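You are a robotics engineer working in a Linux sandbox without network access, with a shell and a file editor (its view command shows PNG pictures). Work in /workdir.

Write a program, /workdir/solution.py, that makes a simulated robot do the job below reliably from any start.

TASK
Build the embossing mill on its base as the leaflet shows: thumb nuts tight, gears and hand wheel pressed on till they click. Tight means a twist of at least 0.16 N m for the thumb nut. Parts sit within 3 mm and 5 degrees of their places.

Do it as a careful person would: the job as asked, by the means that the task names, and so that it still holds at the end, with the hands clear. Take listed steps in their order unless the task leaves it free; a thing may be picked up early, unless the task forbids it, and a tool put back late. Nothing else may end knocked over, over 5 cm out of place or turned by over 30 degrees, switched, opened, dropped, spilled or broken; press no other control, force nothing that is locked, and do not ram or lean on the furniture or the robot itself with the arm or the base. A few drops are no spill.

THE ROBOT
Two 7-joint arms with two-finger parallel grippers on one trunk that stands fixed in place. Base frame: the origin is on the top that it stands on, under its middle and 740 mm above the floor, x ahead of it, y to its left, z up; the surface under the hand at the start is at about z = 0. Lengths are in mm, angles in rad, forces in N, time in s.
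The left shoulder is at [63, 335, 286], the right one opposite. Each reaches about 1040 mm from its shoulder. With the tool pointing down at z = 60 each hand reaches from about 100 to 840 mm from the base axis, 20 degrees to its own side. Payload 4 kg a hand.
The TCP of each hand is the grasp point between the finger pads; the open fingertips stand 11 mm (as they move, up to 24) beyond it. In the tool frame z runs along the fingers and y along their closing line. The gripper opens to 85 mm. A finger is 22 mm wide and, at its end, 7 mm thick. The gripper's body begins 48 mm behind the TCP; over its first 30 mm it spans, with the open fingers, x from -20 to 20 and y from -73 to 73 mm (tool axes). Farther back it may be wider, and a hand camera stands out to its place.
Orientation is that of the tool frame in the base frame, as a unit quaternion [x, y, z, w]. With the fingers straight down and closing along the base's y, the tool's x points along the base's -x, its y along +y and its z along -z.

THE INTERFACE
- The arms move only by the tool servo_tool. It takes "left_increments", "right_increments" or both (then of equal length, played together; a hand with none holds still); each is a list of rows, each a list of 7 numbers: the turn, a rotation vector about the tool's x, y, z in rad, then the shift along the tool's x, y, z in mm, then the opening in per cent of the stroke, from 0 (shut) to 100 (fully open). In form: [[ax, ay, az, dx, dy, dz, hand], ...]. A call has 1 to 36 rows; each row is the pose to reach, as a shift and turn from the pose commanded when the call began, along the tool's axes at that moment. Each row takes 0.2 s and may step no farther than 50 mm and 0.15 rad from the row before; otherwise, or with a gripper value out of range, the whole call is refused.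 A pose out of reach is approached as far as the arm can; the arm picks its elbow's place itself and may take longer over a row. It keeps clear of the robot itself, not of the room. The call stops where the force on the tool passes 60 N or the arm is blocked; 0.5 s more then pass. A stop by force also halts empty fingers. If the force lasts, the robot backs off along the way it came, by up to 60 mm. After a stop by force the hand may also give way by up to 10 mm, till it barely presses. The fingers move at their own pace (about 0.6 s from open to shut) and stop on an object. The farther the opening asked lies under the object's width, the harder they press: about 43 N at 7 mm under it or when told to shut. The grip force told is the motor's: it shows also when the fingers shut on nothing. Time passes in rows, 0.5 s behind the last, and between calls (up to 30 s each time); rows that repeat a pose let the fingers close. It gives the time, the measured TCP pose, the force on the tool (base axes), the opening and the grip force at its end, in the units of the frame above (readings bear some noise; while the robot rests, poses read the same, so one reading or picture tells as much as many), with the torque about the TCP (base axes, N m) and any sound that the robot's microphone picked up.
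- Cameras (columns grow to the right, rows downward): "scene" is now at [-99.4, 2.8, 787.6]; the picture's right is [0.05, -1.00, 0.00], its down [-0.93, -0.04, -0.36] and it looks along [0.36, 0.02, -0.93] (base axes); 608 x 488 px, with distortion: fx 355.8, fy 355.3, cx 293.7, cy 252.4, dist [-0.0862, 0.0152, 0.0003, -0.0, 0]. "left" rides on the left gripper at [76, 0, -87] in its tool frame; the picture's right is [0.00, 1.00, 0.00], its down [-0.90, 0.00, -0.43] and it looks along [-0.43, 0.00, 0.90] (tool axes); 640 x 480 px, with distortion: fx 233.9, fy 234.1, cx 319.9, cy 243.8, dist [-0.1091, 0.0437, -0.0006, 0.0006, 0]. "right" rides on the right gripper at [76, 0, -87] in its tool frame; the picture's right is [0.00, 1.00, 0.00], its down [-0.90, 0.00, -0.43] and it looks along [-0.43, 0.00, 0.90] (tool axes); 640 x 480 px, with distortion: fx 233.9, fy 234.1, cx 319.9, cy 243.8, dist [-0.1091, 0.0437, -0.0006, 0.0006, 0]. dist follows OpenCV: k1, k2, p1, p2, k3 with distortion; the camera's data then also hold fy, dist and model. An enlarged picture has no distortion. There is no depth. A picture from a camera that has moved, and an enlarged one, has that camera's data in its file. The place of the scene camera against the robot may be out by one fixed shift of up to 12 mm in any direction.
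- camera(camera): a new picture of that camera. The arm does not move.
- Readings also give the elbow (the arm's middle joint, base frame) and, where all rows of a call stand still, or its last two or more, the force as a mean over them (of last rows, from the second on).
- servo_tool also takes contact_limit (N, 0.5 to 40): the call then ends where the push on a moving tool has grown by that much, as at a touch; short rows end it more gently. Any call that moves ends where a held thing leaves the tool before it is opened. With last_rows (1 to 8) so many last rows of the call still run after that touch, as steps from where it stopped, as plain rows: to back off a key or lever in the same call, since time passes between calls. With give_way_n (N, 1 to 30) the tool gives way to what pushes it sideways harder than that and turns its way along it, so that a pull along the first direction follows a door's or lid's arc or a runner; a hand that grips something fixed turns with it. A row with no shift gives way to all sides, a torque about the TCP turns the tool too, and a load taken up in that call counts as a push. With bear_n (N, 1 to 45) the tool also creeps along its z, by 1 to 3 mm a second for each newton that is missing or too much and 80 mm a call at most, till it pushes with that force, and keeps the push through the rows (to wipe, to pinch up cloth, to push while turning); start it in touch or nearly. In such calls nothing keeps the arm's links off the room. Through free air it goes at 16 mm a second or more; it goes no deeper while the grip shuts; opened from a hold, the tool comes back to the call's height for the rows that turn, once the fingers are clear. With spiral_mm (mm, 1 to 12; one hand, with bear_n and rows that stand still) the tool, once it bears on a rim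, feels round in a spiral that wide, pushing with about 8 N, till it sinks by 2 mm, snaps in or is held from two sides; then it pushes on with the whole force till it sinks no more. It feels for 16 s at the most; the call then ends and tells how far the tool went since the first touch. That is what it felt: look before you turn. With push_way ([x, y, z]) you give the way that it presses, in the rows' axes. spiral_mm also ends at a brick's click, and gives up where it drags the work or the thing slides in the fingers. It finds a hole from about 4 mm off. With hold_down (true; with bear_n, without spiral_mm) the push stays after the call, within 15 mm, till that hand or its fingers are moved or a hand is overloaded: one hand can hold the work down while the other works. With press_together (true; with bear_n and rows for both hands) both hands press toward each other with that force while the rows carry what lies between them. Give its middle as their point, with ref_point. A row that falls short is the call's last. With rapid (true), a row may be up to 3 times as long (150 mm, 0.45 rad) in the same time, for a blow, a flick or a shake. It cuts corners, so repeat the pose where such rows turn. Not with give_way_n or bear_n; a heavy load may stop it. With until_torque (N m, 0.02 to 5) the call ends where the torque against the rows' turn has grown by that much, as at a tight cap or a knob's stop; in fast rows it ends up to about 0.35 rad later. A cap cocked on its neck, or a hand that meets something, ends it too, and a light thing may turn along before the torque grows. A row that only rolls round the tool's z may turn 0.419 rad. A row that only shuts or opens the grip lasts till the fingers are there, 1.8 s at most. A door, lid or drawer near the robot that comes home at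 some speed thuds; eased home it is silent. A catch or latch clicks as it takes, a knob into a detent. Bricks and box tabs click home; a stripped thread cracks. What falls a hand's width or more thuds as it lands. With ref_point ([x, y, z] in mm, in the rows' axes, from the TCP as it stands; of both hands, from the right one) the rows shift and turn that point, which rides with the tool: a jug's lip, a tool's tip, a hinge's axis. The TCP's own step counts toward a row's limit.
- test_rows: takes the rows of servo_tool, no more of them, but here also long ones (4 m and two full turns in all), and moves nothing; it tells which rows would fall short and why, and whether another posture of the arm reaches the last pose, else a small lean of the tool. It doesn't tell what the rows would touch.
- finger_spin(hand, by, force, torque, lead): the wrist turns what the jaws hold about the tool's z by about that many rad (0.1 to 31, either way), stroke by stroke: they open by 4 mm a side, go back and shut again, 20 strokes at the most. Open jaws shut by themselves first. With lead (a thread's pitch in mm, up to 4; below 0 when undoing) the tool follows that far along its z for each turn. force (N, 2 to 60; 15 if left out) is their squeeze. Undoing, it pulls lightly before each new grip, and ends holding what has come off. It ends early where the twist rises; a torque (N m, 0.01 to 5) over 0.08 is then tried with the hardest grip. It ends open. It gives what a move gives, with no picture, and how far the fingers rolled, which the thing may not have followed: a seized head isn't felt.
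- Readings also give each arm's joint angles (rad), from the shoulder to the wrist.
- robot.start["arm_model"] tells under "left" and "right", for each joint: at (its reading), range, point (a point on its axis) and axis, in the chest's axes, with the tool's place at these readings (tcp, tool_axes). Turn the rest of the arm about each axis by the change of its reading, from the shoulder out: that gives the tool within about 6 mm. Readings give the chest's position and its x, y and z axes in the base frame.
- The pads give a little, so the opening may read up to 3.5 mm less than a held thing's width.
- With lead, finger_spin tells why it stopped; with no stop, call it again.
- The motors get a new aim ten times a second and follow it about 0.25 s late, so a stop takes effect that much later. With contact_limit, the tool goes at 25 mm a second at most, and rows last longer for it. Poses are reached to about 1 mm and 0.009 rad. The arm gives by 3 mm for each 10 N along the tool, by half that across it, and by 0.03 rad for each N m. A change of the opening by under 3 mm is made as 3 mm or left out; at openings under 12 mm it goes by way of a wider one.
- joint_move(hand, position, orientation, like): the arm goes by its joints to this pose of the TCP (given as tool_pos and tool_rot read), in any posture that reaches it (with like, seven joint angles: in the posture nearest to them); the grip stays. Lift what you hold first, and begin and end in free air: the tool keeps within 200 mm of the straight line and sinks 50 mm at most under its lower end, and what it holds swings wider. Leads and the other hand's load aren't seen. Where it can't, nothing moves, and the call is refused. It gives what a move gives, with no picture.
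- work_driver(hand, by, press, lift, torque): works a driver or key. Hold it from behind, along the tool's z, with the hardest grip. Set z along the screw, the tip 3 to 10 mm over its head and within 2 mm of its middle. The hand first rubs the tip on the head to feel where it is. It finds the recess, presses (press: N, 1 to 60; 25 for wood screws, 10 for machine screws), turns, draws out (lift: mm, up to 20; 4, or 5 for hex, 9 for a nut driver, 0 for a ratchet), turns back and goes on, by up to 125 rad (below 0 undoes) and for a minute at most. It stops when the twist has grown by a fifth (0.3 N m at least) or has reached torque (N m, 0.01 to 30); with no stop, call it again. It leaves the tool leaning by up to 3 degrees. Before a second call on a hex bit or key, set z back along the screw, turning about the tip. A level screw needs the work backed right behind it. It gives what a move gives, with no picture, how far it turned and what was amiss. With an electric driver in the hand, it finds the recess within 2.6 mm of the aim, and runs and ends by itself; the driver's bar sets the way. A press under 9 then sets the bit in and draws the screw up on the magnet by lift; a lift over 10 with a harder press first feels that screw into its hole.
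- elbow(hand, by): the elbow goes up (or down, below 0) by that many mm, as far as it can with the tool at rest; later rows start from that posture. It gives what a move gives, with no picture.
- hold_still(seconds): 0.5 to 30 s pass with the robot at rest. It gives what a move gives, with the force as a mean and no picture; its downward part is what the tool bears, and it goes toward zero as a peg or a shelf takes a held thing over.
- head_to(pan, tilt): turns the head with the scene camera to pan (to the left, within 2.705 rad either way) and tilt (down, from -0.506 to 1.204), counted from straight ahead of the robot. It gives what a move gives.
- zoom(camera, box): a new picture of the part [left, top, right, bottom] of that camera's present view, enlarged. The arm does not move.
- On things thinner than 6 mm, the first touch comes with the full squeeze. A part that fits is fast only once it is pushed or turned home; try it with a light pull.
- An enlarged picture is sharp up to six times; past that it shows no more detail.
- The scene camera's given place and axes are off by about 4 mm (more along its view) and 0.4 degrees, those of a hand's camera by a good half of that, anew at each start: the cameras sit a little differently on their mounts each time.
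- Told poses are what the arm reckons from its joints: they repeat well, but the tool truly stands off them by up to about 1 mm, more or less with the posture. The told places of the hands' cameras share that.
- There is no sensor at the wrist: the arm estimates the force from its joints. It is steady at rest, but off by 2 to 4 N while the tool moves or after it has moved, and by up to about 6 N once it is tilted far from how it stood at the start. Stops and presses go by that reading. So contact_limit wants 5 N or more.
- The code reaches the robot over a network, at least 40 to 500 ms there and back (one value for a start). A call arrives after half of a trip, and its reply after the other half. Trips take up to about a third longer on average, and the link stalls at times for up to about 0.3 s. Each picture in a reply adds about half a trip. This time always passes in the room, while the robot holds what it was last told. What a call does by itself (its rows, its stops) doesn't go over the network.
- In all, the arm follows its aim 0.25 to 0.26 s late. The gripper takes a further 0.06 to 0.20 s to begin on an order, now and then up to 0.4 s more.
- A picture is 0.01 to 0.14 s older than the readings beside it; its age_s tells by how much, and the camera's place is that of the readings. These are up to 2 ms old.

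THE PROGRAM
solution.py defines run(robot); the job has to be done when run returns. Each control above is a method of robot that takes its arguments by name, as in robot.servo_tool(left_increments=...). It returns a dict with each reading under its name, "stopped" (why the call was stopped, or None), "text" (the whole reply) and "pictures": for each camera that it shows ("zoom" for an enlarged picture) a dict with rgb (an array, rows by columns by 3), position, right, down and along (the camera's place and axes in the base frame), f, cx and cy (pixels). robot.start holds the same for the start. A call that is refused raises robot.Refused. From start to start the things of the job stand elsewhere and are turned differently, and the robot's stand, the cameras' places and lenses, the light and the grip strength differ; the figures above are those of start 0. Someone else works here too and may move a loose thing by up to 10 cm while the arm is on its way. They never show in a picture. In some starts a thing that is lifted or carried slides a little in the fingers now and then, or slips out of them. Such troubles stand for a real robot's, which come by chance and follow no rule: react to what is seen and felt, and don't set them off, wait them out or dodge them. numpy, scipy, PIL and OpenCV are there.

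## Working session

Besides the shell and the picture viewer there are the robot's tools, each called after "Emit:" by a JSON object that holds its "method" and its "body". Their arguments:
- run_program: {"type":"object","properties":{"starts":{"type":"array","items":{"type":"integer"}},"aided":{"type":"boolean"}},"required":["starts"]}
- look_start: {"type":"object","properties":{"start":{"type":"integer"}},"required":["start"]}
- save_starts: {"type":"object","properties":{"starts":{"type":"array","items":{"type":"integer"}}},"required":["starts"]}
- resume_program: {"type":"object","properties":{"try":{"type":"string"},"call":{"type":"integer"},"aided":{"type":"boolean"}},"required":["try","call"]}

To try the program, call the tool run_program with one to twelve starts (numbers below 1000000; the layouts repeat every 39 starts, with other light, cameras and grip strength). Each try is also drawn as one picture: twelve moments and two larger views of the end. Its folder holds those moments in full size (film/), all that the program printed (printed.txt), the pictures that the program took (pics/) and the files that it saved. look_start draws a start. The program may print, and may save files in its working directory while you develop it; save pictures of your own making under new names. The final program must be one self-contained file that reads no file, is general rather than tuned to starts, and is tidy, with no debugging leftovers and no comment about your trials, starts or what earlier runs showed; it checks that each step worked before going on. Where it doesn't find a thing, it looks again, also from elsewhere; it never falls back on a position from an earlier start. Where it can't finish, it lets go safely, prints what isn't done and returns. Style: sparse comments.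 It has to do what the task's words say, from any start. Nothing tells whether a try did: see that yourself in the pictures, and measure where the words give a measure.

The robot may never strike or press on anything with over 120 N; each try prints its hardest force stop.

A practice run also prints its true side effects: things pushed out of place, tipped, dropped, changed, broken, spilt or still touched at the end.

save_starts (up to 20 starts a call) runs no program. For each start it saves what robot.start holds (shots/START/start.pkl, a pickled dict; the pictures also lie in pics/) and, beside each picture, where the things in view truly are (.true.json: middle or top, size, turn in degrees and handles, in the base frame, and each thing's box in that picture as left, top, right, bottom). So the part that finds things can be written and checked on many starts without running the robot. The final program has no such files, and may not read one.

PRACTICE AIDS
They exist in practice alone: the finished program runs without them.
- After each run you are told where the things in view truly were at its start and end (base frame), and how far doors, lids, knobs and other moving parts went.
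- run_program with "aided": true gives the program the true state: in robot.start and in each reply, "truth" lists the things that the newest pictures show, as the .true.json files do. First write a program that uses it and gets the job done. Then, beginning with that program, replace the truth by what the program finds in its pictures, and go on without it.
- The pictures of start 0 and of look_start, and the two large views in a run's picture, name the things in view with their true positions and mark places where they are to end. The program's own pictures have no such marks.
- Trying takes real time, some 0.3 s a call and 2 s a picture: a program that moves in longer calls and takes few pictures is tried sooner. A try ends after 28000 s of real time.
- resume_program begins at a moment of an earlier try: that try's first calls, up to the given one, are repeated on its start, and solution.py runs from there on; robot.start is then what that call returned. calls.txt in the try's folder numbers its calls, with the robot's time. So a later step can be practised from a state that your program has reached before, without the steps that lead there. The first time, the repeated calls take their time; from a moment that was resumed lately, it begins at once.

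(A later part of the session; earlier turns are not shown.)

```bash
cd /workdir && cat src/90_job.py && cat dev/build.sh && cat dev/cfg.txt
```

```text
# ---------------------------------------------------------------- the job

PATIENCE = 2500.0


class Job:
    def __init__(self, robot):
        self.link = Link(robot)
        self.world = World(robot.start['head pan, tilt'][0])
        self.head = Camera(self.link, 'scene')
        self.arms = left, right = [Arm(self.link, side, self.world) for side in ('left', 'right')]
        left.other, right.other = right, left
        self.fresh, self.doubts, self.leads, self.peered, self.deadline, self.dragged = [], [], [], [], 0.0, False

    def overview(self, points=None, furnished=True):
        blockers = self.world.mast + [body for arm in self.arms for body in arm.bodies()]
        return self.head.view(points, blockers + (self.world.furniture + self.world.built) * furnished)

    def use(self, arm):
        arm.other.park()
        return arm

    def circle(self, arm, offset):
        """Pictures of the bare base from all round."""
        mill = self.world.mill
        bearing = np.arctan2(*(mill[:3, 3] - arm.chain.shoulder)[1::-1]) + pi
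        way = 1 if (arm.q[6] * arm.chain.sign[6] > 0) else -1
        for yaw, tilt, distance in ((-2.3, 0, 330), (-0.8, 0.3, 270), (0.8, -0.2, 290), (2.3, 0.15, 260)):
            try:
                arm.travel(arm.viewpoint(carry(mill, 40 * Z), upright(bearing + way * yaw + offset, tilt), distance))
            except Trouble:
                continue
            yield arm.look(carry(mill, BASE.shape.corners * 1.1), mill=False)

    def calibrate(self, arm):
        """Fits the hand camera's true seat, and the base, to that hand's pictures."""
        views = []
        for offset in (0.0, 0.4, -0.4):
            views += self.circle(arm, offset)
            found = hand_eye(views, self.world.mill)
            if found:
                arm.camera.correction, self.world.mill = found
                for view in views:
                    view.pose = view.told @ arm.camera.correction
                return views
        raise Trouble(f'the base does not fit the pictures of the {arm.side} hand')

    def find_base(self):
        """The base as the head or else a hand sees it."""
        for look, points in itertools.product([self.overview] + [arm.look for arm in self.arms], (None, round_about(300 * X, 330))):
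            pose = self.world.base_shown(look(points, False))
            if pose is not None:
                return pose
        raise Trouble('the base is not to be seen')

    def prepare(self):
        world = self.world
        world.mill = self.find_base()
        close = self.overview(carry(world.mill, BASE.shape.corners * 1.3), False)
        world.mill = seen = fit_pose([close], BASE.shape, world.mill, [4, 4, 4, 0.005, 0.005, 0.02], [4, 3, 2, 1.5])
        world.face_triangle([close])
        world.find_room(self.overview(furnished=False))
        for arm in reversed(self.arms):
            world.face_triangle(self.calibrate(self.use(arm)))
        self.arms[0].park()
        seen = min((seen @ T for T in HALF_TURN), key=lambda T: norm(rotvec(inv(T) @ world.mill)))
        self.head.correction = inv(close.told) @ world.mill @ inv(seen) @ close.told
        world.find_room(self.overview(furnished=False))
        self.survey()
        rollers = [t.pose for t in world.things if t.kind in (PLAIN_ROLLER, PATTERNED_ROLLER)]
        if len(rollers) == 2 and norm(rollers[0][:3, 3] - rollers[1][:3, 3]) < 90:
            middle = (rollers[0][:2, 3] + rollers[1][:2, 3]) / 2
            world.furniture.append((CRADLE, frame(rollers[0][:3, :3], (*middle, 0))))

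    def survey(self):
        world = self.world
        (front, right), (back, left) = world.bench
        patches = [carry(world.mill, (x, y, 0)) for x in spaced(front, back, 400) for y in spaced(right, left, 400)]
        views = [self.overview(round_about(p, 270)) for p in patches]
        world.update(views, world.mill[:3, 3], 1000)
        return views

    def inspect(self, arm, place, radius):
        view = arm.look(round_about(place, radius))
        self.fresh = self.world.update([view], place, radius)
        return view

    def scan(self, place, kind):
        """Brings a hand over the place and looks for parts that lie any way; returns its widest view, if it got there."""
        self.world.upset.add(kind)
        if arm := self.peer(place):
            view, views = self.inspect(arm, place, 230), arm.look_round(round_about(place, 170))
            if len(views) > 2:
                self.fresh += self.world.trace(views, kind, place, 200)
            return view

    def revisit(self, thing):
        self.world.forget(thing)
        self.scan(thing.middle, thing.kind)

    def confirm(self, arm, thing):
        """Looks for a thing from where the hand is: at its place, then round about and lying otherwise, then from farther off."""
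        def others(least):
            return sum(t.score > least for t in self.world.known(thing.kind) if t is not thing)

        known, well_seen = others(0), others(WELL_SEEN)
        self.inspect(arm, thing.middle, 120)
        if others(WELL_SEEN) <= well_seen:
            self.world.upset.add(thing.kind)
            self.inspect(arm, thing.middle, 230)
        self.world.forget(thing)
        if others(0) <= known and not any(t.kind is thing.kind and norm(t.middle - thing.middle) < 30 for t in self.fresh):
            self.revisit(thing)

    def cheapest(self, things, *target):
        best = None
        for thorough in (False, True):
            for arm, thing in itertools.product(sorted(self.arms, key=lambda a: a.parked), sorted(things, key=lambda t: t not in self.fresh)):
                # Parts close to the mill go first, since they get harder to reach as it grows.
                aside = np.clip(distances(thing.points, self.world.built[:1], 50).min(), 10, 50) / 25
                extra = 0.6 * arm.parked + 1.2 * (arm.parked or thing not in self.fresh) + 2 * max(1.3 - thing.score, 0) + aside
                plan = Planner(arm, thing, thorough).plan(*target, bound=best.cost - extra if best else np.inf)
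                best = plan._replace(cost=plan.cost + extra) if plan else best
            if best:
                return best

    def seating(self, things, seats):
        kind = things[0].kind
        return self.cheapest(things, [self.world.mill @ seat for seat in seats], kind.twins, kind.entry, kind.drop)

    def laying(self, thing, rest, places):
        return self.cheapest([thing], places, thing.kind.laid(rest), 20, 0)

    def discomfort(self, spots, thing):
        """How ill places on the bench suit the hands for taking the thing from there."""
        obstacles = self.world.obstacles(thing) + [arm.chain.column() for arm in self.arms]
        low, high = (distances(spots * (1, 1, 0) + z * Z, obstacles, 250) - thing.kind.shape.radius for z in (10, 100))
        near, far = np.sort([norm(spots[:, :2] - arm.chain.shoulder[:2], axis=1) for arm in self.arms], 0)
        cost = np.maximum(70 - low, 0) / 10 + np.maximum(150 - high, 0) / 40 + np.maximum(np.abs(near - 420) - 100, 0) / 25
        return cost + np.clip(far - 560, 0, 150) / 300 + 100 * ~self.world.over_bench(spots, 90)

    def clearings(self, thing):
        """Two open places on the bench, handy for the arms, as frames turned all round."""
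        spots = np.array([(x, y, 0) for x in range(150, 600, 25) for y in range(-500, 501, 25)], float)
        way = norm((spots - thing.middle)[:, :2], axis=1)
        cost = self.discomfort(spots, thing) + way / 400 + (way < 40)
        first = spots[cost.argmin()]
        second = spots[np.argmin(cost + 100 * (norm(spots - first, axis=1) < 150))]
        return [shift(spot) @ T for spot in (first, second) for T in rolls(Z, 8)]

    def leads_on(self, plan, seats):
        """Whether the thing, laid as planned, could be brought to a seat or turned nearer to upright."""
        thing, pose = plan.thing, plan.thing.pose
        thing.pose = plan.seat @ plan.twin
        rest = thing.kind.rest_of(thing.pose)
        onward = self.seating([thing], seats) or (rest and self.laying(thing, min(rest - 1, 1), self.clearings(thing)))
        thing.pose = pose
        return bool(onward)

    def regrasp(self, thing, seats):
        now = thing.kind.rest_of(thing.pose)
        for rest in sorted({0, min(now, 1), now}):
            places = self.clearings(thing)
            while len(places) > 10 and (plan := self.laying(thing, rest, places)):
                if self.leads_on(plan, seats):
                    return plan
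                places = [place for place in places if place is not plan.seat]

    def hemmed_in(self, kind):
        """The parts of a kind that lie so near the mill that no hand could take them once the steps before theirs are done."""
        world, now = self.world, self.world.things
        earlier = dict(itertools.takewhile(lambda step: step[0] is not kind, STEPS))
        near = [t for t in world.known(kind) if distances(t.points, world.built[:1], 80).min() < 80]
        world.things = [t for t in now if t.kind not in earlier] + [Thing(k, world.mill @ seat) for k in earlier for seat in earlier[k]]
        planners = {thing: [Planner(arm, thing) for arm in self.arms] for thing in near}
        world.things = now
        return [thing for thing in near if not any(planner.can_pick() for planner in planners[thing])]

    def choose(self, kind, seats):
        """A plan that brings a part to one of the seats, else to a better place on the bench; one that is there already has no grasp."""
        if not seats:
            return next(filter(None, (self.laying(thing, 0, self.clearings(thing)) for thing in self.hemmed_in(kind))), None), None
        things = sorted(self.world.known(kind), key=lambda t: t not in self.fresh)
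        if thing := next(filter(self.world.nest, things), None):
            (seat, twin), arm = self.world.nest(thing), min(self.arms, key=lambda a: a.parked)
            return Plan(0, arm, thing, None, None, arm.gap, self.world.mill @ seat, twin, 0), seat
        plan = self.seating(things, seats)
        if plan:
            return plan, min(seats, key=lambda s: norm(self.world.mill @ s - plan.seat))
        return next(filter(None, (self.regrasp(thing, seats) for thing in things)), None), None

    def shove(self, thing):
        """Slides a thing that no hand can take to a more open place; if it has to be done again, by the other hold."""
        moves = np.array([length * T[:3, 0] for length in (40, 80, 120) for T in rolls(Z, 16)])
        moves = moves[np.argsort(self.discomfort(thing.middle + moves, thing) + norm(moves, axis=1) / 200)]
        planners, holds = [Planner(arm, thing) for arm in self.arms], (not self.dragged, self.dragged)
        for choosy, on_top, move in itertools.product((True, False), holds if thing.points[:, 2].min() < 4 else [False], moves):
            sweeps = [sweep for planner in planners for sweep in itertools.islice(planner.sweeps(unit(move), norm(move), on_top), 3)]
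            if sweeps and choosy and not any(planner.can_pick(move) for planner in planners):
                continue
            for _, arm, start, end in sorted(sweeps, key=lambda s: s[0])[:2]:
                near, above = way_out(start)
                try:
                    self.use(arm).travel(above, [near, start, end, *way_out(end)], 0)
                except Trouble:
                    continue
                self.dragged = on_top
                thing.pose = shift(arm.sweep(start, end, on_top)) @ thing.pose
                return self.revisit(thing)
        self.revisit(thing)
        raise Trouble(f'no hand can take the {thing.kind.name}')

    def promising(self, kind):
        """The parts that are known, but for unclear ones to which a search has led before."""
        return [t for t in self.world.known(kind) if t.score > WELL_SEEN or all(norm(t.middle - lead) > 30 for lead in self.leads)]

    def search(self, kind, last_seen, count=1):
        """Looks for a missing part from the head, then with the hands: on the mill, where the head cannot see, everywhere."""
        world = self.world
        world.upset.add(kind)
        for arm in self.arms:
            arm.park()
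        spots = world.spots(35, 30)
        spots = spots[distances(spots, world.furniture + world.mast + [a.chain.column() for a in self.arms] + world.built[:1], 20) > 15]
        before, shown = world.known(kind), np.any([view.shows(spots) for view in self.survey()], 0)
        for thing in world.known(kind):
            if all(norm(t.middle - thing.middle) > 15 for t in before):
                self.revisit(thing)
        if len(self.promising(kind)) < count:
            self.scan(carry(world.mill, 70 * Z), kind)
        near, likely = norm(spots[:, None] - spots, axis=2), np.exp(-norm(spots - last_seen, axis=1) / 200)
        for unseen in ((near[~shown] < 45).any(0) | (likely > 0.4), np.ones(len(spots), bool)):
            while unseen.any() and len(self.promising(kind)) < count:
                best = np.argmax(unseen * ((near < 130) @ (unseen * likely)))
                if view := self.scan(spots[best], kind):
                    unseen &= ~(view.shows(spots) & (near[best] < 150))
                unseen &= near[best] > 60
        if not world.known(kind):
            raise Hopeless(f'no {kind.name} is to be found')
        if promising := self.promising(kind):
            world.things = [t for t in world.things if t in promising or t not in world.known(kind)]
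        self.leads += [t.middle for t in world.known(kind)]

    def peer(self, place):
        """Brings a hand's camera to where it sees the place, and has not looked from yet; returns that arm, if there is one."""
        blockers = self.world.mast + self.world.furniture + self.world.built + [arm.chain.column() for arm in self.arms]
        around, found = round_about(place, 35), []
        for arm, tilt, yaw in itertools.product(self.arms, (0, -0.3, -0.6), spaced(-pi, pi, 0.7)):
            pose = arm.viewpoint(place, upright(yaw, tilt), 320)
            costs = arm.options(pose, [], arm.obstacles(whole=False))[1]
            eye = carry(pose, arm.camera.mount[:3, 3])
            hidden = np.any([shape.hides(carry(inv(T), around), carry(inv(T), eye), 0) for shape, T in blockers], 0).mean()
            if len(costs) and hidden < 0.7 and arm.room([shift(0, 0, h) @ pose for h in range(0, 120, 30)], 85) > 20:
                again = sum(apart(T, pose) < 50 and angle(T, pose) < 0.8 for T in self.peered)
                found.append((costs.min() + 4 * hidden - tilt + 0.6 * (arm.parked + again) + 0.15 * angle(arm.tool, pose), arm, pose))
        for _, arm, pose in sorted(found, key=lambda f: f[0])[:5]:
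            try:
                self.use(arm).travel(pose, opening=85)
                self.peered.append(pose)
                return arm
            except Trouble:
                continue

    def approach(self, kind, seats):
        """Brings a hand over a part and looks at it from close by; returns the plan for it, and its seat."""
        self.fresh, last_seen = [], self.world.mill[:3, 3]
        for looks in range(10):
            if self.link.readings['time_s'] > self.deadline:
                raise Hopeless(f'the {kind.name} takes too long')
            if seats and not self.world.known(kind):
                self.search(kind, last_seen)
            plan, seat = self.choose(kind, seats)
            if (plan and not plan.grasp) or not (plan or seats):
                return plan, seat
            if plan is None:
                thing = min(self.world.known(kind), key=lambda t: t not in self.fresh)
                (self.shove if thing in self.fresh and norm(thing.middle - last_seen) < 15 else self.revisit)(thing)
                last_seen = thing.middle
                continue
            arm, above, last_seen = plan.arm, shift(0, 0, LOOK_HEIGHT) @ plan.pick, plan.thing.middle
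            if plan.thing in self.fresh and apart(arm.tool, above) < 50 and angle(arm.tool, above) < 0.4:
                return plan, seat
            try:
                self.use(arm).travel(above, [plan.pick], plan.opening)
            except Trouble as trouble:
                print(f'{trouble}; trying another way')
                arm.setbacks.append(plan.pick)
                continue
            if plan.thing in self.fresh and looks > 2:
                return plan, seat
            self.confirm(arm, plan.thing)
        raise (Trouble if seats else Hopeless)(f'the {kind.name} cannot be approached')

    def take(self, plan):
        arm, thing, pick = plan.arm, plan.thing, plan.pick
        above = shift(0, 0, LOOK_HEIGHT) @ pick
        over = thing.kind.height(thing.pose) + 8 - carry(pick, hand_shape(round(plan.opening)).corners)[:, 2].min()
        aside = apart(arm.tool, above) > 4 or angle(arm.tool, above) > 0.05
        arm.straight(*[above] * bool(aside), shift(0, 0, over) @ pick, opening=plan.opening)
        if not arm.straight(pick, contact_limit=9):
            raise Trouble(f'something is in the way of the fingers at the {thing.kind.name}')
        arm.grip(max(plan.grasp.width - 11, 0))
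        if abs(arm.gap - plan.grasp.width + 1) > 3.5:
            raise Trouble(f'the fingers did not close on the {thing.kind.name}')
        arm.load, arm.held = thing, inv(plan.grasp.pose)
        if arm.sight_load() < 0.4 and not arm.setbacks:
            arm.load = None
            raise Trouble(f'the {thing.kind.name} is not where the fingers expected it')

    def set_down(self, plan):
        arm, place = plan.arm, plan.seat @ plan.twin
        arm.travel(shift(0, 0, 30) @ place @ inv(arm.held), [place @ inv(arm.held)])
        arm.sight_load()
        arm.straight(shift(0, 0, 10) @ place @ inv(arm.held))
        arm.straight(shift(0, 0, -1.5) @ place @ inv(arm.held), step=2, contact_limit=6)
        arm.let_go(70 * Z)

    def unload(self, arm):
        """Puts what the hand holds back on the bench."""
        thing = arm.load
        if thing.points[:, 2].min() < 10 and thing.overlap(self.world.built) < 0:
            return arm.let_go(70 * Z)
        arm.sight_load()
        kind, grasp, planner = thing.kind, Grasp(0, inv(arm.held), arm.gap), Planner(arm, thing)
        for rest in sorted(range(len(kind.rests)), key=lambda i: (i > 0, i != kind.rest_of(thing.pose))):
            cost, *where = planner.placing(grasp, planner.places(grasp, self.clearings(thing), kind.laid(rest), 6), 20, 6)
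            if cost < np.inf:
                return self.set_down(Plan(cost, arm, thing, grasp, None, None, *where))
        raise Trouble(f'there is no place to put the {kind.name} down')

    def recover(self, plan):
        """Frees the hand after a mishap and looks where the part now is."""
        arm, thing = plan.arm, plan.thing
        if arm.load:
            self.unload(arm)
        elif arm.room([arm.tool], arm.gap) < TRAVEL_ROOM or arm.tool[2, 3] < 90:
            arm.grip(max(arm.opening, plan.opening))
            arm.straight(shift(0, 0, 70) @ arm.tool, contact_limit=20)
        count = len([t for t in self.world.known(thing.kind) if t is not thing]) + 1
        thing.pose = shift(0, 0, 15 - thing.middle[2]) @ thing.pose
        self.revisit(thing)
        if len(self.world.known(thing.kind)) < count:
            self.search(thing.kind, thing.middle, count)

    def fit(self, kind, seats):
        """Brings one part of the kind onto one of the seats, and tells whether it sits right; without seats, only makes room."""
        plan, self.leads, self.peered, self.deadline, self.dragged = None, [], [], self.link.readings['time_s'] + PATIENCE, False
        for arm in self.arms:
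            arm.setbacks = []
        for _ in range(16):
            try:
                if plan:
                    self.recover(plan)
                    plan = None
                plan, seat = self.approach(kind, seats)
                if plan is None:
                    return True
                if plan.grasp:
                    self.take(plan)
                if seat is not None:
                    return FITTINGS.get(kind, Fitting)(plan, seat).run()
                self.set_down(plan)
                plan = None
            except Trouble as trouble:
                print(f'{trouble}; trying again')
                if plan and plan.thing.seat is not None:
                    return False
                if plan and plan.grasp and not isinstance(trouble, Slipped):
                    plan.arm.setbacks.append(plan.seat @ plan.twin @ plan.grasp.pose if plan.arm.load else plan.pick)
        raise Hopeless(f'the {kind.name} could not be fitted')

    def make_way(self):
        for kind, _ in STEPS[1:]:
            with contextlib.suppress(Hopeless):
                self.fit(kind, [])

    def build(self):
        self.prepare()
        self.make_way()
        for kind, seats in STEPS:
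            for _ in seats:
                if not self.fit(kind, self.world.open_seats(kind)):
                    self.doubts.append(kind.name)

    def clear_hands(self):
        for arm in self.arms:
            with excused():
                if arm.load:
                    self.unload(arm)
            with excused():
                if arm.load:
                    arm.straight(shift(0, 0, -arm.tool[2, 3]) @ arm.tool, contact_limit=6)
                    arm.let_go(70 * Z)
            arm.park()


def run(robot):
    job = Job(robot)
    try:
        job.build()
    except (Trouble, Hopeless) as trouble:
        print(f'Stopped: {trouble}.')
    job.clear_hands()
    missing = [f'{job.world.wanted(kind)} x {kind.name}' for kind, _ in STEPS if job.world.wanted(kind)]
    for heading, names in (('Not fitted', missing), ('Not found to be fully home', job.doubts)):
        if names:
            print(f'{heading}: {", ".join(names)}.')
    if not missing and not job.doubts:
        print('The mill is built.')
#!/bin/bash
cd /workdir
if [ -z "$1" ]; then cat src/*.py > solution.py; else cat src/*.py dev/harness.py dev/main_$1.py > solution.py; fi
python3 -m py_compile solution.py && wc -l solution.py
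dict(drop=0, cap=120, tcap=1500, total=5000, upto=18, **{'from':'039_start160/p17', 'exec':"t=job.world.known(YELLOW_GEAR)[0]; t.pose=job.world.mill@dict(STEPS)[YELLOW_GEAR][0]; t.score=1.2"})
```

```bash
cd /workdir && cat dev/s dev/l; ls runs | tail -30; grep -n "felt\|FELT" runs/039_start167/printed.txt | head -40
```

```text
#!/usr/bin/env python3
# per-step summary: dev/s RUN [width]
import sys,glob,re
W=int(sys.argv[2]) if len(sys.argv)>2 else 400
for d in sorted(glob.glob('/workdir/runs/'+sys.argv[1]+('' if '_' in sys.argv[1] else '*'))):
    print('##',d.split('/')[-1]); cur=[]; name=''
    def flush():
        if cur: print(' ',(name+': '+' '.join(cur))[:W])
    for l in open(d+'/log.txt'):
        m=re.match(r'\[(\d+) (\d+)s r(\d+)\] (.*)',l)
        if not m:
            if re.match(r'\S*(Error|Hopeless|Trouble)',l): cur.append('!!'+l.strip()[-70:])
            continue
        n,t=m[1],m[4]
        if t.startswith('====='): flush(); cur=[]; name=f'{t[6:14]}@{n}'
        elif t.startswith('PRINT'): cur.append(f'[{n} '+re.sub(r'the |; trying.*|feed table |side cheek |thumb nut |\w+ bearing |pressure pad ','',t[6:])[:40]+']')
        elif 'NESTED' in t: cur.append('NESTED')
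        elif 'RELOCATE' in t and (not cur or cur[-1]!='RELOC'): cur.append('RELOC')
        elif t.startswith('sight_load'):
            v=[float(x) for x in re.findall(r'-?\d+\.\d*',t)]
            if v[0]<0.55 or max(abs(v[1]),abs(v[3]),abs(v[5]))>4: cur.append(f'SL{n}({v[0]} {v[1]:.0f},{v[3]:.0f},{v[5]:.0f}d)')
        elif t.startswith('offset'):
            v=[float(x) for x in re.findall(r'-?\d+\.\d*',t)]
            if v[0]<0.5 or max(abs(v[1]),abs(v[2]),abs(v[3]+.8),abs(v[4])/1.5,abs(v[5])/1.5)>1.8: cur.append(f'OFF{n}{v[:6]}')
        elif 'spiral_mm' in t: cur.append('sp')
        elif t.startswith('RESULT False'): cur.append('FALSE')
        elif 'thud' in t and 'HEARD' in t: cur.append(f'thud{n}')
    flush()
#!/bin/bash
# dev/l RUN FROM TO [width] [grep -v pattern]
grep -v '] zoom' /workdir/runs/$1/log.txt | sed -e 's/np.float64//g; s/np.float32//g; s/array//g; s/  */ /g; s/servo_tool/sv/; s/contact_limit/cl/; s/err \[[^]]*\]//; s/the force on the tool changed.*/CONTACT/; s/; the commanded pose is now the measured one//' | sed -e 's/^\[\([0-9]*\) [0-9]*s r[0-9]*\]/\1/' | awk -v a=${2:-0} -v b=${3:-9999} '($1+0>=a && $1+0<=b) || ($1+0==0 && b==9999)' | grep -v "text:" | grep -v "${5:-zzzz}" | cut -c1-${4:-190}
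035_start97
036_start84
037_start120
037_start125
037_start129
037_start130
037_start132
037_start133
037_start135
037_start137
037_start143
037_start146
037_start147
037_start150
038_start147
039_start156
039_start157
039_start158
039_start160
039_start161
039_start162
039_start163
039_start165
039_start166
039_start167
039_start170
039_start173
040_start156
041_start160
042_start160
```

```bash
cd /workdir && cat dev/harness.py dev/main_steps.py
```

```text
# ======== dev harness
import pickle, time, os, traceback, sys
np.set_printoptions(precision=2, suppress=True, linewidth=200)
_LOG = sys.stdout if '_OFFLINE' in globals() else open('log.txt', 'w'); _N = [0]; _T0 = time.time(); _S = [0.0]; _ROBOT = [None]; _CMD = {}
def log(*a):
    print(f'[{_N[0]} {_S[0]:.0f}s r{time.time()-_T0:.0f}]', *a, file=_LOG, flush=True)
_print = print
def print(*a, **k):
    if 'file' in k: _print(*a, **k)
    elif '_OFFLINE' in globals(): _print(*a, **k)
    else: log('PRINT', *a)
def pv(T): return np.r_[T[:3, 3], np.degrees(rotvec(T))]
_call = Link.__call__
def _logged(self, control, **arguments):
    try: r = _call(self, control, **arguments)
    except Trouble as e: log('REFUSED', e); raise
    _N[0] += 1; _S[0] = r.get('time_s', _S[0])
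    hard = [l for l in r.get('text', '').split('\n') if 'hardest' in l]
    if hard and hard != _CMD.get('hard'): _CMD['hard'] = hard; log('PRINT', 'LEAN', hard[0][-8:])
    if _N[0] > _CMD.get('cap', 1e9) or time.time() > _CMD.get('tcap', 1e18): raise RuntimeError('CAP')
    if control == 'zoom':
        p = dict(r['pictures']['zoom']); p['rgb'] = cv2.imencode('.jpg', p['rgb'], [1, 97])[1]; p['readings'] = {k: v for k, v in self.readings.items() if k not in ('pictures', 'text', 'arm_model')}
        pickle.dump(p, open(f'z{_N[0]}.pkl', 'wb')); log('zoom', arguments['camera'], arguments['box'])
    else:
        h = arguments.get('hand') or ('left' if 'left_increments' in arguments else 'right')
        n = len(arguments.get(h + '_increments', ()))
        R = self.readings
        M = frame(Rotation.from_quat(R[h + '_tool_rot']).as_matrix(), R[h + '_tool_pos'])
        if n and not r['stopped'] and h in _CMD and 'bear_n' not in arguments: row = arguments[h + '_increments'][-1]; _CMD[h] = _CMD[h] @ shift(row[3:6]) @ turn(row[:3])
        else: _CMD[h] = M
        err = np.r_[(M - _CMD[h])[:3, 3], np.degrees(rotvec(M @ inv(_CMD[h])))].round(1)
        log(control, h, n, {k: v for k, v in arguments.items() if 'increments' not in k and k not in ('hand', 'position', 'orientation')}, R[h + '_tool_pos'], 'gap', R[h + '_finger_gap'], 'F', R[h + '_wrist_force'], 'err', err, 'STOP ' + r['stopped'] if r['stopped'] else '', ('HEARD ' + str(r['heard'])) if r.get('heard') else '')
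        if control not in ('servo_tool',) or r['stopped'] or set(arguments) - {h + '_increments', 'contact_limit'} or 'click' in r['text'] or 'thud' in r['text']: log('   text:', ' | '.join(l for l in r['text'].split('\n') if not l.startswith(('left_', 'right_', 'chest', 'head', 'time_s'))))
    return r
Link.__call__ = _logged
class _P(pickle.Pickler):
    def persistent_id(self, o):
        if o is _ROBOT[0]: return '@robot'
        if isinstance(o, np.ndarray):
            for i, (_, seats) in enumerate(STEPS):
                for j, x in enumerate(seats):
                    if x is o: return f'STEPS[{i}][1][{j}]'
        if isinstance(o, (type, Kind, Shape)):
            for k, v in globals().items():
                if v is o: return k
class _U(pickle.Unpickler):
    def persistent_load(self, k): return _ROBOT[0] if k == '@robot' else eval(k)
def save(job, name):
    job.link.readings.pop('pictures', None)
    _P(open(name + '.ck', 'wb')).dump((job, _N[0])); log('CKPT', name, 'call', _N[0])
def restore(path):
    job, _N[0] = _U(open(path, 'rb')).load(); job.link.clicks = 0
    for a in job.arms: a.setbacks = []
    job.world.upset = set(); job.doubts = []
    for t in job.world.things:
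        if t.seat is not None: t.seat = [x for _, S in STEPS for x in S if np.allclose(x[:3, 3], t.seat[:3, 3])][0]
    job.link.readings.update(_ROBOT[0].start); return job
_update = World.update
def _upd(self, views, near, reach, *a, **k):
    if '_OFFLINE' not in globals(): _P(open(f'w{_N[0]}.ck', 'wb')).dump((self, near, reach, a))
    seen = _update(self, views, near, reach, *a, **k)
    log('update', len(self.loose), 'STRAY' * bool(a and a[0]), [(t.kind.name, *t.middle.round(1).tolist(), round(float(np.degrees(np.arctan2(t.pose[1, 0], t.pose[0, 0])))), f'r{t.kind.rest_of(t.pose)}t{np.degrees(np.arccos(np.clip(t.pose[2, 2], -1, 1))):.0f}', round(float(t.score), 2)) for t in seen])
    return seen
World.update = _upd

_trace = World.trace
def _tr(self, views, kind, *a):
    if '_OFFLINE' not in globals(): _P(open(f't{_N[0]}.ck', 'wb')).dump((self, kind, len(views), a))
    t0 = time.time(); seen = _trace(self, views, kind, *a)
    log('trace', kind.name, len(views), [(*t.middle.round(1).tolist(), f'r{t.kind.rest_of(t.pose)}t{np.degrees(np.arccos(np.clip(t.pose[2, 2], -1, 1))):.0f}', round(float(t.score), 2)) for t in seen], f'({time.time()-t0:.0f}s)')
    return seen
World.trace = _tr

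def _wrap(cls, name, fmt):
    f = getattr(cls, name)
    def g(self, *a, **k):
        t = time.time(); r = f(self, *a, **k); log(name, fmt(self, r, *a, **k), f'({time.time()-t:.1f}s)'); return r
    setattr(cls, name, g)
_wrap(Job, 'choose', lambda s, r, *a: r[0] and ('NESTED' if not r[0].grasp else (r[0].thing.kind.name, r[0].arm.side, round(float(r[0].cost), 2), 'grasp', pv(r[0].grasp.pose), 'tilt', round(float(np.degrees(np.arccos(np.clip(-(r[0].thing.pose @ r[0].grasp.pose)[2, 2], -1, 1))))), 'open', r[0].opening, 'rel', round(float(r[0].release), 1), 'RELOCATE' if r[1] is None else r[1][:3, 3])))
_sl = Arm.sight_load
def _sl2(arm):
    h = arm.held; r = _sl(arm); c = arm.load.kind.shape.mid
    log('sight_load', r if r is None else np.round(r, 2), 'moved', carry(arm.held, c) - carry(h, c), np.degrees(rotvec(arm.held @ inv(h))), 'at', carry(arm.held, c)); return r
Arm.sight_load = _sl2
_sh = Job.shove
def _sh2(job, t): log('PRINT', 'SHOVE', t.middle); return _sh(job, t)
Job.shove = _sh2
_se = Job.search
def _se2(job, *a): log('PRINT', 'SEARCH'); return _se(job, *a)
Job.search = _se2
_ts = Screwing.take_square
def _ts2(f): log('PRINT', 'SQUARE', pv(inv(f.arm.held))); return _ts(f)
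Screwing.take_square = _ts2
_wrap(Fitting, 'sight_seat', lambda s, r, *a: (pv(inv(s.world.mill @ s.seat) @ s.place), 'part', pv(inv(s.place) @ s.arm.tool @ s.arm.held @ inv(s.plan.twin))))
_wrap(Fitting, 'advance', lambda s, r, *a: (r, a, 'part', pv(inv(s.place) @ s.arm.tool @ s.arm.held @ inv(s.plan.twin))))
_wrap(Fitting, 'offset', lambda s, r: (s.kind.name, round(float(r[0]), 2), pv(r[1])))
_wrap(Fitting, 'push', lambda s, r, *a: ('felt', round(float(s.felt), 1)))
_pr = Arm.press
def _pr2(arm, *a, **k):
    r = _pr(arm, *a, **k); log('pressed', round(float(r), 2), 'moment', arm.read('moment')); return r
Arm.press = _pr2
if os.path.exists('/workdir/dev/hook.py') and '_OFFLINE' not in globals(): exec(open('/workdir/dev/hook.py').read())
_fg = Thing.orient
def _fg2(t, views, earlier, *a):
    p = t.pose; _fg(t, views, earlier, *a)
    if earlier and earlier[0] is t and angle(p, t.pose) > 1: log('PRINT', 'FLIPPED in hand', round(float(t.sure), 1))
Thing.orient = _fg2
def run(robot):
    _ROBOT[0] = robot
    cfg = eval(open('/workdir/dev/cfg.txt').read())
    try:
        if cfg.get('from'):
            job = restore('/workdir/runs/' + cfg['from'] + '.ck')
            for a in job.arms: a.parked = bool(a.tool[2, 3] > 700); a.opening = a.gap
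            exec(cfg.get('exec', ''))
        else:
            job = Job(robot); job.prepare(); save(job, 'prepared')
            log('mill', pv(job.world.mill), 'bench', job.world.bench.ravel(), 'corr', [pv(c.correction) for c in (job.arms[0].camera, job.arms[1].camera, job.head)])
        if not cfg.get('from'): log('===== 0 way'); _CMD.update(cfg=cfg, step=0, drops=0); job.make_way(); save(job, 'p0')
        n = 0
        for kind, seats in STEPS:
            for k in range(len(seats)):
                n += 1
                if n > cfg.get('upto', 20): return
                if n in cfg.get('skip', ()) or len(job.world.open_seats(kind)) < len(seats) - k: continue
                log('=====', n, kind.name); _CMD.update(cap=_N[0] + cfg.get('cap', 220), tcap=min(time.time() + cfg.get('tcap', 1500), _T0 + cfg.get('total', 7200)), step=n, cfg=cfg, drops=0)
                log('RESULT', job.fit(kind, job.world.open_seats(kind))); save(job, f'p{n}')
        job.clear_hands(); log('DONE'); _print('DONE', _T0, time.time())
    except Exception:
        log(traceback.format_exc()); _print('EXC', traceback.format_exc()[-150:], _T0, time.time())
```

```bash
cd /workdir && cat src/70_motion.py
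```

```text
# ---------------------------------------------------------------- moving and looking

LINK_ROOM, TRAVEL_ROOM, RELEASE_SPARE, ELBOW_DRIFT = 10.0, 15.0, 7.0, 25.0


class Slipped(Trouble):
    """The held part has left the fingers."""


class Link:
    """The robot, its newest readings and the clicks heard so far."""

    def __init__(self, robot):
        self.robot, self.readings, self.clicks = robot, dict(robot.start), 0

    def __call__(self, control, **arguments):
        try:
            reply = getattr(self.robot, control)(**{k: np.asarray(v).tolist() for k, v in arguments.items()})
        except self.robot.Refused as refusal:
            raise Trouble(f'{control} was refused: {refusal}')
        self.readings.update(reply)
        self.clicks += any(word in str(reply.get('heard')) for word in ('click', 'snap'))
        return reply


class Camera:
    def __init__(self, link, name):
        picture = link.readings['pictures'][name]
        self.link, self.name, self.mount, self.correction = link, name, camera_frame(picture), np.eye(4)
        self.matrix = np.array([[picture['f'], 0, picture['cx']], [0, picture['fy'], picture['cy']], [0, 0, 1]])
        self.dist, self.size = np.array(picture['dist']), np.array(picture['rgb'].shape[1::-1])

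    def view(self, points=None, blockers=(), carrier=np.eye(4)):
        """An enlarged picture that takes in the points as far as it can, or the whole field."""
        lo, hi = np.zeros(2), self.size
        if points is not None:
            local = carry(inv(carrier @ self.mount), points)
            local[:, 2] = np.maximum(local[:, 2], 0.55 * norm(local[:, :2], axis=1))
            pixels = cv2.projectPoints(local, 0 * Z, 0 * Z, self.matrix, self.dist)[0][:, 0]
            lo, hi = np.clip([pixels.min(0), pixels.max(0)], 0, self.size)
            extent = self.size * np.clip(((hi - lo) / self.size).max(), 1 / 6, 1)
            lo = np.clip((lo + hi - extent) / 2, 0, self.size - extent)
            hi = lo + extent
        picture = self.link('zoom', camera=self.name, box=np.r_[lo, hi].astype(int))['pictures']['zoom']
        return View(picture, self.correction, blockers)


def round_about(centre, radius):
    angles = spaced(0, 2 * pi, 0.5)
    return centre + radius * np.c_[np.cos(angles), np.sin(angles), 0 * angles]


def raised(pose, level):
    return shift(0, 0, max(0.0, level - pose[2, 3])) @ pose


def way_out(pose):
    """Back along the fingers, then up."""
    return [shift(0, 0, h) @ pose @ shift(0, 0, -25) for h in (0, 65)]


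def sweep_room(points, poses, obstacles, limit):
    """The least distance from the obstacles and from the bench top, for points that ride along the poses."""
    cloud = np.vstack([carry(T, points) for T in poses])
    return distances(cloud, obstacles, limit).min(), cloud[:, 2].min()


class Arm:
    def __init__(self, link, side, world):
        start = link.readings
        self.link, self.side, self.world, self.other = link, side, world, None
        self.chain = Chain(start['arm_model'][side], frame(np.array(start['chest axes']).T, start['chest position']))
        self.camera = Camera(link, side)
        self.camera.mount = inv(self.tool) @ self.camera.mount
        self.opening, self.load, self.held, self.parked, self.setbacks = 85.0, None, None, False, []

    def read(self, what):
        return np.array(self.link.readings[f'{self.side}_{what}'])

    @property
    def tool(self):
        return frame(Rotation.from_quat(self.read('tool_rot')).as_matrix(), self.read('tool_pos'))

    @property
    def q(self):
        return self.read('joint angles')

    @property
    def gap(self):
        return float(np.clip(self.read('finger_gap'), 0, 85))

    def bodies(self):
        return [self.chain.column(), *self.chain.links(self.q), (hand_shape(round(self.gap)), self.tool)]

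    def obstacles(self, but=None, whole=True):
        """What this arm has to keep off; unless whole, the other arm is taken to be parked."""
        return self.world.obstacles(but or self.load) + (self.other.bodies() if whole else self.other.chain.stood_up())

    def look(self, points, mill=True):
        blockers = self.bodies() + self.other.bodies() + self.world.mast + self.world.furniture + self.world.built * mill
        return self.camera.view(points, blockers, self.tool)

    def look_round(self, points):
        """Views from here and from up to three places beside."""
        start, views = self.tool, [self.look(points)]
        for k in (0, 2, 4, 1, 3, 5):
            way = line(self.tool, shift(45 * turn(Z * k * pi / 3)[:3, 0]) @ start)
            if len(views) < 4 and self.room(way, self.gap) > TRAVEL_ROOM and self.router().follow(self.q, way) is not None:
                self.play(way, settle=2)
                views.append(self.look(points))
        return views

    def viewpoint(self, target, turned, distance):
        pose = shift(target) @ turned
        return pose @ shift(-self.camera.mount[:3, 3] - distance * unit(Z - 0.25 * X))

    def play(self, poses, opening=None, settle=0, **options):
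        """Runs through the poses; tells whether the last was reached. Only with options may the arm stop early."""
        self.opening, self.parked = self.opening if opening is None else min(opening, 85.0), False
        ahead = list(poses) or [self.tool]
        goal = ahead[-1]
        room = self.chain.clearance(self.chain.follow(self.q, ahead)[0], self.obstacles(), 0)
        if room[np.isfinite(room)].min() < min(room[0] - 2, -2):
            raise Trouble(f'the {self.side} elbow has no room')
        ahead += [goal] * settle
        while ahead:
            batch, ahead = ahead[:36], ahead[36:]
            steps = [inv(self.tool) @ T for T in batch]
            rows = [np.r_[rotvec(T), T[:3, 3], max(self.opening, 0) / 0.85] for T in steps]
            stopped = self.link('servo_tool', **{f'{self.side}_increments': rows}, **options)['stopped']
            self.check_load()
            if self.load is None and 'left the tool' in str(stopped):
                # What the fingertips only pushed on counts as held, so its parting ends the call.
                rest = batch[int(np.argmin([apart(self.tool, T) + 300 * angle(self.tool, T) for T in batch])):] + ahead
                ahead, stopped = line(self.tool, rest[0]) + rest[1:], None
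            elif stopped:
                break
        reached = apart(self.tool, goal) < 4 and angle(self.tool, goal) < 0.04
        if not reached and not options and (stopped or not self.straight(goal, settle=1, contact_limit=20)):
            raise Trouble(f'the {self.side} arm fell short: {stopped}')
        return reached and not stopped

    def check_load(self):
        if self.load is not None:
            self.load.pose = self.tool @ self.held
            if self.gap < self.opening + 3.5:
                name, self.load = self.load.kind.name, None
                raise Slipped(f'the {name} left the fingers')

    def straight(self, *ends, step=45.0, **options):
        return self.play(line(self.tool, *ends, step=step), **options)

    def grip(self, opening):
        self.play([], opening, contact_limit=40)

    def let_go(self, away):
        self.load = None
        self.grip(self.gap + RELEASE_SPARE)
        self.straight(shift(away) @ self.tool, settle=1)

    def sight_load(self):
        """Finds how the part sits in the fingers, in which it may have slid or turned; tells how well it fits the picture, unless hidden."""
        kind, tool, found = self.load.kind, self.tool, []
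        pose = self.load.pose = tool @ self.held
        view = self.camera.view(self.load.surround(1.3), [(hand_shape(round(self.gap), True), tool)] + self.world.built + self.world.mast, tool)
        if edge_score(view, kind.detail, pose)[1] < 0.1:
            return 1.0
        pads, sigma = tool @ shift(0, 0, 15), [4, 0.8, 4, 0.006, 0.08, 0.006, 0.1 if kind.round else 1e-4]
        starts = [(0, 2, 0, 0), (0, -2, 0, 0), *itertools.product((0, 6, -6, 12, -12, 18, -18), [0], (0, 7, -6), (0, 0.15, -0.15, 0.32, -0.32))]
        for tried, (*slid, pivot) in enumerate(sorted(starts, key=lambda s: norm(np.multiply(s, (1, 1, 1, 45)))), 1):
            for look in kind.lookalikes if kind.round else HALF_TURN[:1]:
                def poses(x):
                    return [pads @ nudge(x) @ shift(slid) @ turn(Y * pivot) @ inv(pads) @ pose @ look @ turn(Z * x[6])]

                fitted = poses(align([view], kind.detail, poses, sigma, [4.5, 3.5, 3, 2, 1.5, 1, 0.6][2 * (tried == 1):]))[0]
                slide = norm(carry(fitted, kind.shape.mid) - carry(pose, kind.shape.mid)) + 45 * norm(np.cross(fitted[:3, 2], pose[:3, 2]))
                score, share = edge_score(view, kind.detail, fitted)
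                found.append((score * min(1, 0.4 + 0.75 * share) - 0.003 * slide, fitted))
            score, best = max(found, key=lambda f: f[0])
            if score > {1: 0.78, 14: 0.7, 47: 0.62}.get(tried, 1):
                break
        if score > 0.4:
            self.load.pose = best
            self.load.orient([view], [self.load])
            self.held = inv(tool) @ self.load.pose
        return score

    def room(self, poses, gap):
        return min(sweep_room(hand_shape(round(gap)).skin[::3], poses, self.obstacles(whole=False) + [self.chain.column()], 25))

    def press(self, way, force, opening=None, **options):
        """Pushes along the way with the force; tells how far the tool got."""
        start = self.tool
        self.play([start] * 3, opening, bear_n=force, push_way=way @ start[:3, :3], **options)
        return (self.tool - start)[:3, 3] @ way

    def sweep(self, start, end, on_top):
        """Comes down at the start and slides a thing along with the fingertips; tells how far they went."""
        way = (end - start)[:3, 3]
        down = self.straight(way_out(start)[0], start, contact_limit=9)
        if on_top:
            self.press(-Z, 7)
            self.straight(shift(way) @ self.tool, step=6, bear_n=7, push_way=-Z @ start[:3, :3])
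        elif down:
            self.straight(end, contact_limit=15)
        went = (self.tool - start)[:3, 3] * (1, 1, 0)
        off = shift(4 * (Z if on_top else -unit(way))) @ self.tool
        self.straight(off, *way_out(off))
        return went

    def options(self, first, then, obstacles, spare=0.0):
        """Postures at the first pose from which the arm can go straight on through the others, and what each costs."""
        q = self.chain.postures(first)
        if not len(q):
            return q, np.zeros(0)
        track = self.chain.follow(q, line(first, *then, step=60))
        room = self.chain.clearance(track, obstacles).min(1)
        free = (room > LINK_ROOM + spare) & (self.chain.margin(track).min(1) > spare / 150)
        return q[free], self.chain.awkward(track[free, -1]) + np.maximum(45 - room[free], 0) / 40

    def router(self):
        return Router(self, self.gap, self.obstacles(), self.load and (self.load.kind.shape, self.held))

    def travel(self, goal, then=(), opening=None):
        if opening is not None and abs(opening - self.gap) > 3:
            free = [pose for _, pose in self.router().lifts(self.tool) if self.room([pose], opening) > 5]
            if free and apart(free[0], self.tool) > 1:
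                self.straight(free[0])
            self.grip(opening)
        for _ in range(8):
            if self.chain.clearance(self.q, self.obstacles()) < 0:
                self.link('elbow', hand=self.side, by=80)
            if self.proceed(self.router().rows(goal, then), line(goal, *then, step=60)):
                return
        raise Trouble(f'the {self.side} elbow keeps straying')

    def proceed(self, rows, after):
        """Runs the rows, so few at a time that an elbow that takes another way touches nothing; tells whether the way stayed free."""
        router = self.router()
        while rows:
            track = self.chain.follow(self.q, rows)[0, 1:]
            sure = self.chain.clearance(track, router.obstacles, ELBOW_DRIFT * np.arange(1, len(rows) + 1)) > 0
            count = len(rows) if sure.all() else max(np.argmin(sure), 2)
            self.play(rows[:count], settle=2 * (count >= len(rows)))
            rows = rows[count:]
            if router.follow(self.q, rows + after, 4) is None:
                return False
        return True

    def park(self):
        """Stands the arm up, above the other one's work and out of the head's view."""
        inward = -np.sign(self.chain.shoulder[1])
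        for bearing, lean in itertools.product((0.0, 0.5 * inward, -0.5 * inward), (-0.1, 0.1)):
            if not self.parked:
                q = np.r_[bearing * self.chain.sign[0], lean, 0, 0.9, 0, 1.2, np.clip(self.q[6], -2.2, 2.2)]
                with contextlib.suppress(Trouble):
                    self.travel(self.chain.fk(q)[0][0])
                    self.parked = True


class Router:
    """Finds rows up, over and down to a goal that keep the hand and the links free and leave the moves after it open."""

    def __init__(self, arm, gap, obstacles, load=None):
        self.arm, self.chain, self.obstacles = arm, arm.chain, obstacles
        self.solid = obstacles + [arm.chain.column()]
        self.hand = self.body = hand_shape(round(gap)).skin[::3]
        if load:
            self.body = np.vstack([self.hand, carry(load[1], load[0].skin[::3])])
        self.least = min(arm.chain.clearance(arm.q, obstacles) - 2, LINK_ROOM)

    def lifts(self, pose, lean=0.0):
        """Poses above this one with the hand in the open, and what each costs; beside a wall the way up leans off it."""
        found, below, inward = [], pose, unit((self.arm.world.mill - pose)[:3, 3] * (1, 1, 0) + 1e-6)
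        least = min(sweep_room(self.hand, [pose], self.solid, 3)[0] - 2, 1)
        for level in [pose[2, 3]] + [z for z in (90, 120, 150, 200, 250, 320, 420) if z > pose[2, 3] + 10]:
            lifted = shift((level - pose[2, 3]) * (Z + lean * inward)) @ pose
            if sweep_room(self.hand, [below] + line(below, lifted, step=20), self.solid, 3)[0] < least:
                break
            room, lowest = sweep_room(self.body, [lifted], self.solid, 20)
            if min(room, lowest) > TRAVEL_ROOM:
                found.append(((level - pose[2, 3]) / 300 + max(70 - lowest, 0) / 25, lifted))
            below = lifted
        return found + (self.lifts(pose, 0.3) if len(found) < 3 and pose[2, 3] < 200 and not lean else [])

    def landings(self, goal, then, spare=0.0):
        """Cost, posture and pose of the ways to come down to the goal and go on from it."""
        lifts = self.lifts(goal) if sweep_room(self.hand, [goal], self.solid, 3)[0] > 1 else ()
        return [(cost + more, q, end) for cost, end in lifts for q, more in zip(*self.arm.options(end, [goal, *then], self.obstacles, spare))]

    def leg(self, start, q, posture, end=None):
        """Rows that follow the tool as the joints go evenly to the posture; None where the hand would not be free."""
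        steps = np.linspace(q, posture, 25)
        T = self.chain.fk(steps)[0]
        rows = np.r_[0, np.cumsum(np.maximum(apart(T[:-1], T[1:]) / 44, angle(T[:-1], T[1:]) / 0.13) + 1e-6)]
        at = np.linspace(0, rows[-1], 2 * int(rows[-1]) + 3)
        T = self.chain.fk(np.stack([np.interp(at, rows, joint) for joint in steps.T], 1))[0]
        if min(sweep_room(self.body, T[1:-1], self.solid, 20)) > TRAVEL_ROOM - 1:
            return line(start, *T[2:-1:2], T[-1] if end is None else end)

    def follow(self, q, poses, slack=0.0):
        track = self.chain.follow(q, poses)[0]
        if self.chain.clearance(track, self.obstacles).min() > self.least - slack:
            return track[-1]

    def attempts(self, nodes, targets):
        """Pairs of a reached place and a target posture: the direct ones, then ones from ever new places on random detours."""
        def cost(node, target):
            return node[0] + target[0] + 0.3 * np.abs(target[1] - node[1]).max()

        yield from sorted(itertools.product(nodes, targets), key=lambda pair: cost(*pair))[:60]
        rng = np.random.default_rng(0)
        for _ in range(500):
            spent, q, start, rows = min((nodes[i] for i in rng.integers(len(nodes), size=2)), key=lambda n: n[0])
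            toward = rng.uniform(0, 0.7) * (targets[rng.integers(len(targets))][1] - q)
            step = rng.uniform(0.4, 1.2) * rng.normal((0, -0.1, 0, -0.15, 0, 0.1, 0), (0.5, 0.25, 0.5, 0.25, 0.6, 0.5, 0.6))
            leg = self.leg(start, q, np.clip(q + toward + step, self.chain.lo + 0.2, self.chain.hi - 0.2))
            q = self.follow(q, leg) if leg else None
            if q is not None:
                nodes.append((spent + len(leg) / 20, q, leg[-1], rows + leg))
                yield nodes[-1], min(targets, key=lambda target: cost(nodes[-1], target) + rng.uniform(0, 1.5))

    def rows(self, goal, then):
        arm, chain, nodes, targets, found = self.arm, self.chain, [], self.landings(goal, then), []
        if not targets:
            raise Trouble(f'the {arm.side} hand has no room')
        for cost, start in self.lifts(arm.tool):
            q = self.follow(arm.q, line(arm.tool, start))
            if q is not None:
                nodes.append((cost, q, start, line(arm.tool, start)))
        for (spent, q, start, rows), (_, posture, end) in self.attempts(nodes or [(0, arm.q, arm.tool, [])], targets):
            leg = self.leg(start, q, posture, end)
            q = None if leg is None else self.follow(q, leg + line(end, goal) + line(goal, *then, step=60))
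            if q is not None:
                awkward, wanted = chain.awkward(np.array([q, posture]))
                found.append((awkward + (len(rows) + len(leg)) / 40, rows + leg + line(end, goal)))
                if awkward < wanted + 0.6 or len(found) > 5:
                    break
        if not found:
            raise Trouble(f'the {arm.side} arm has no free way')
        return min(found, key=lambda f: f[0])[1]
```

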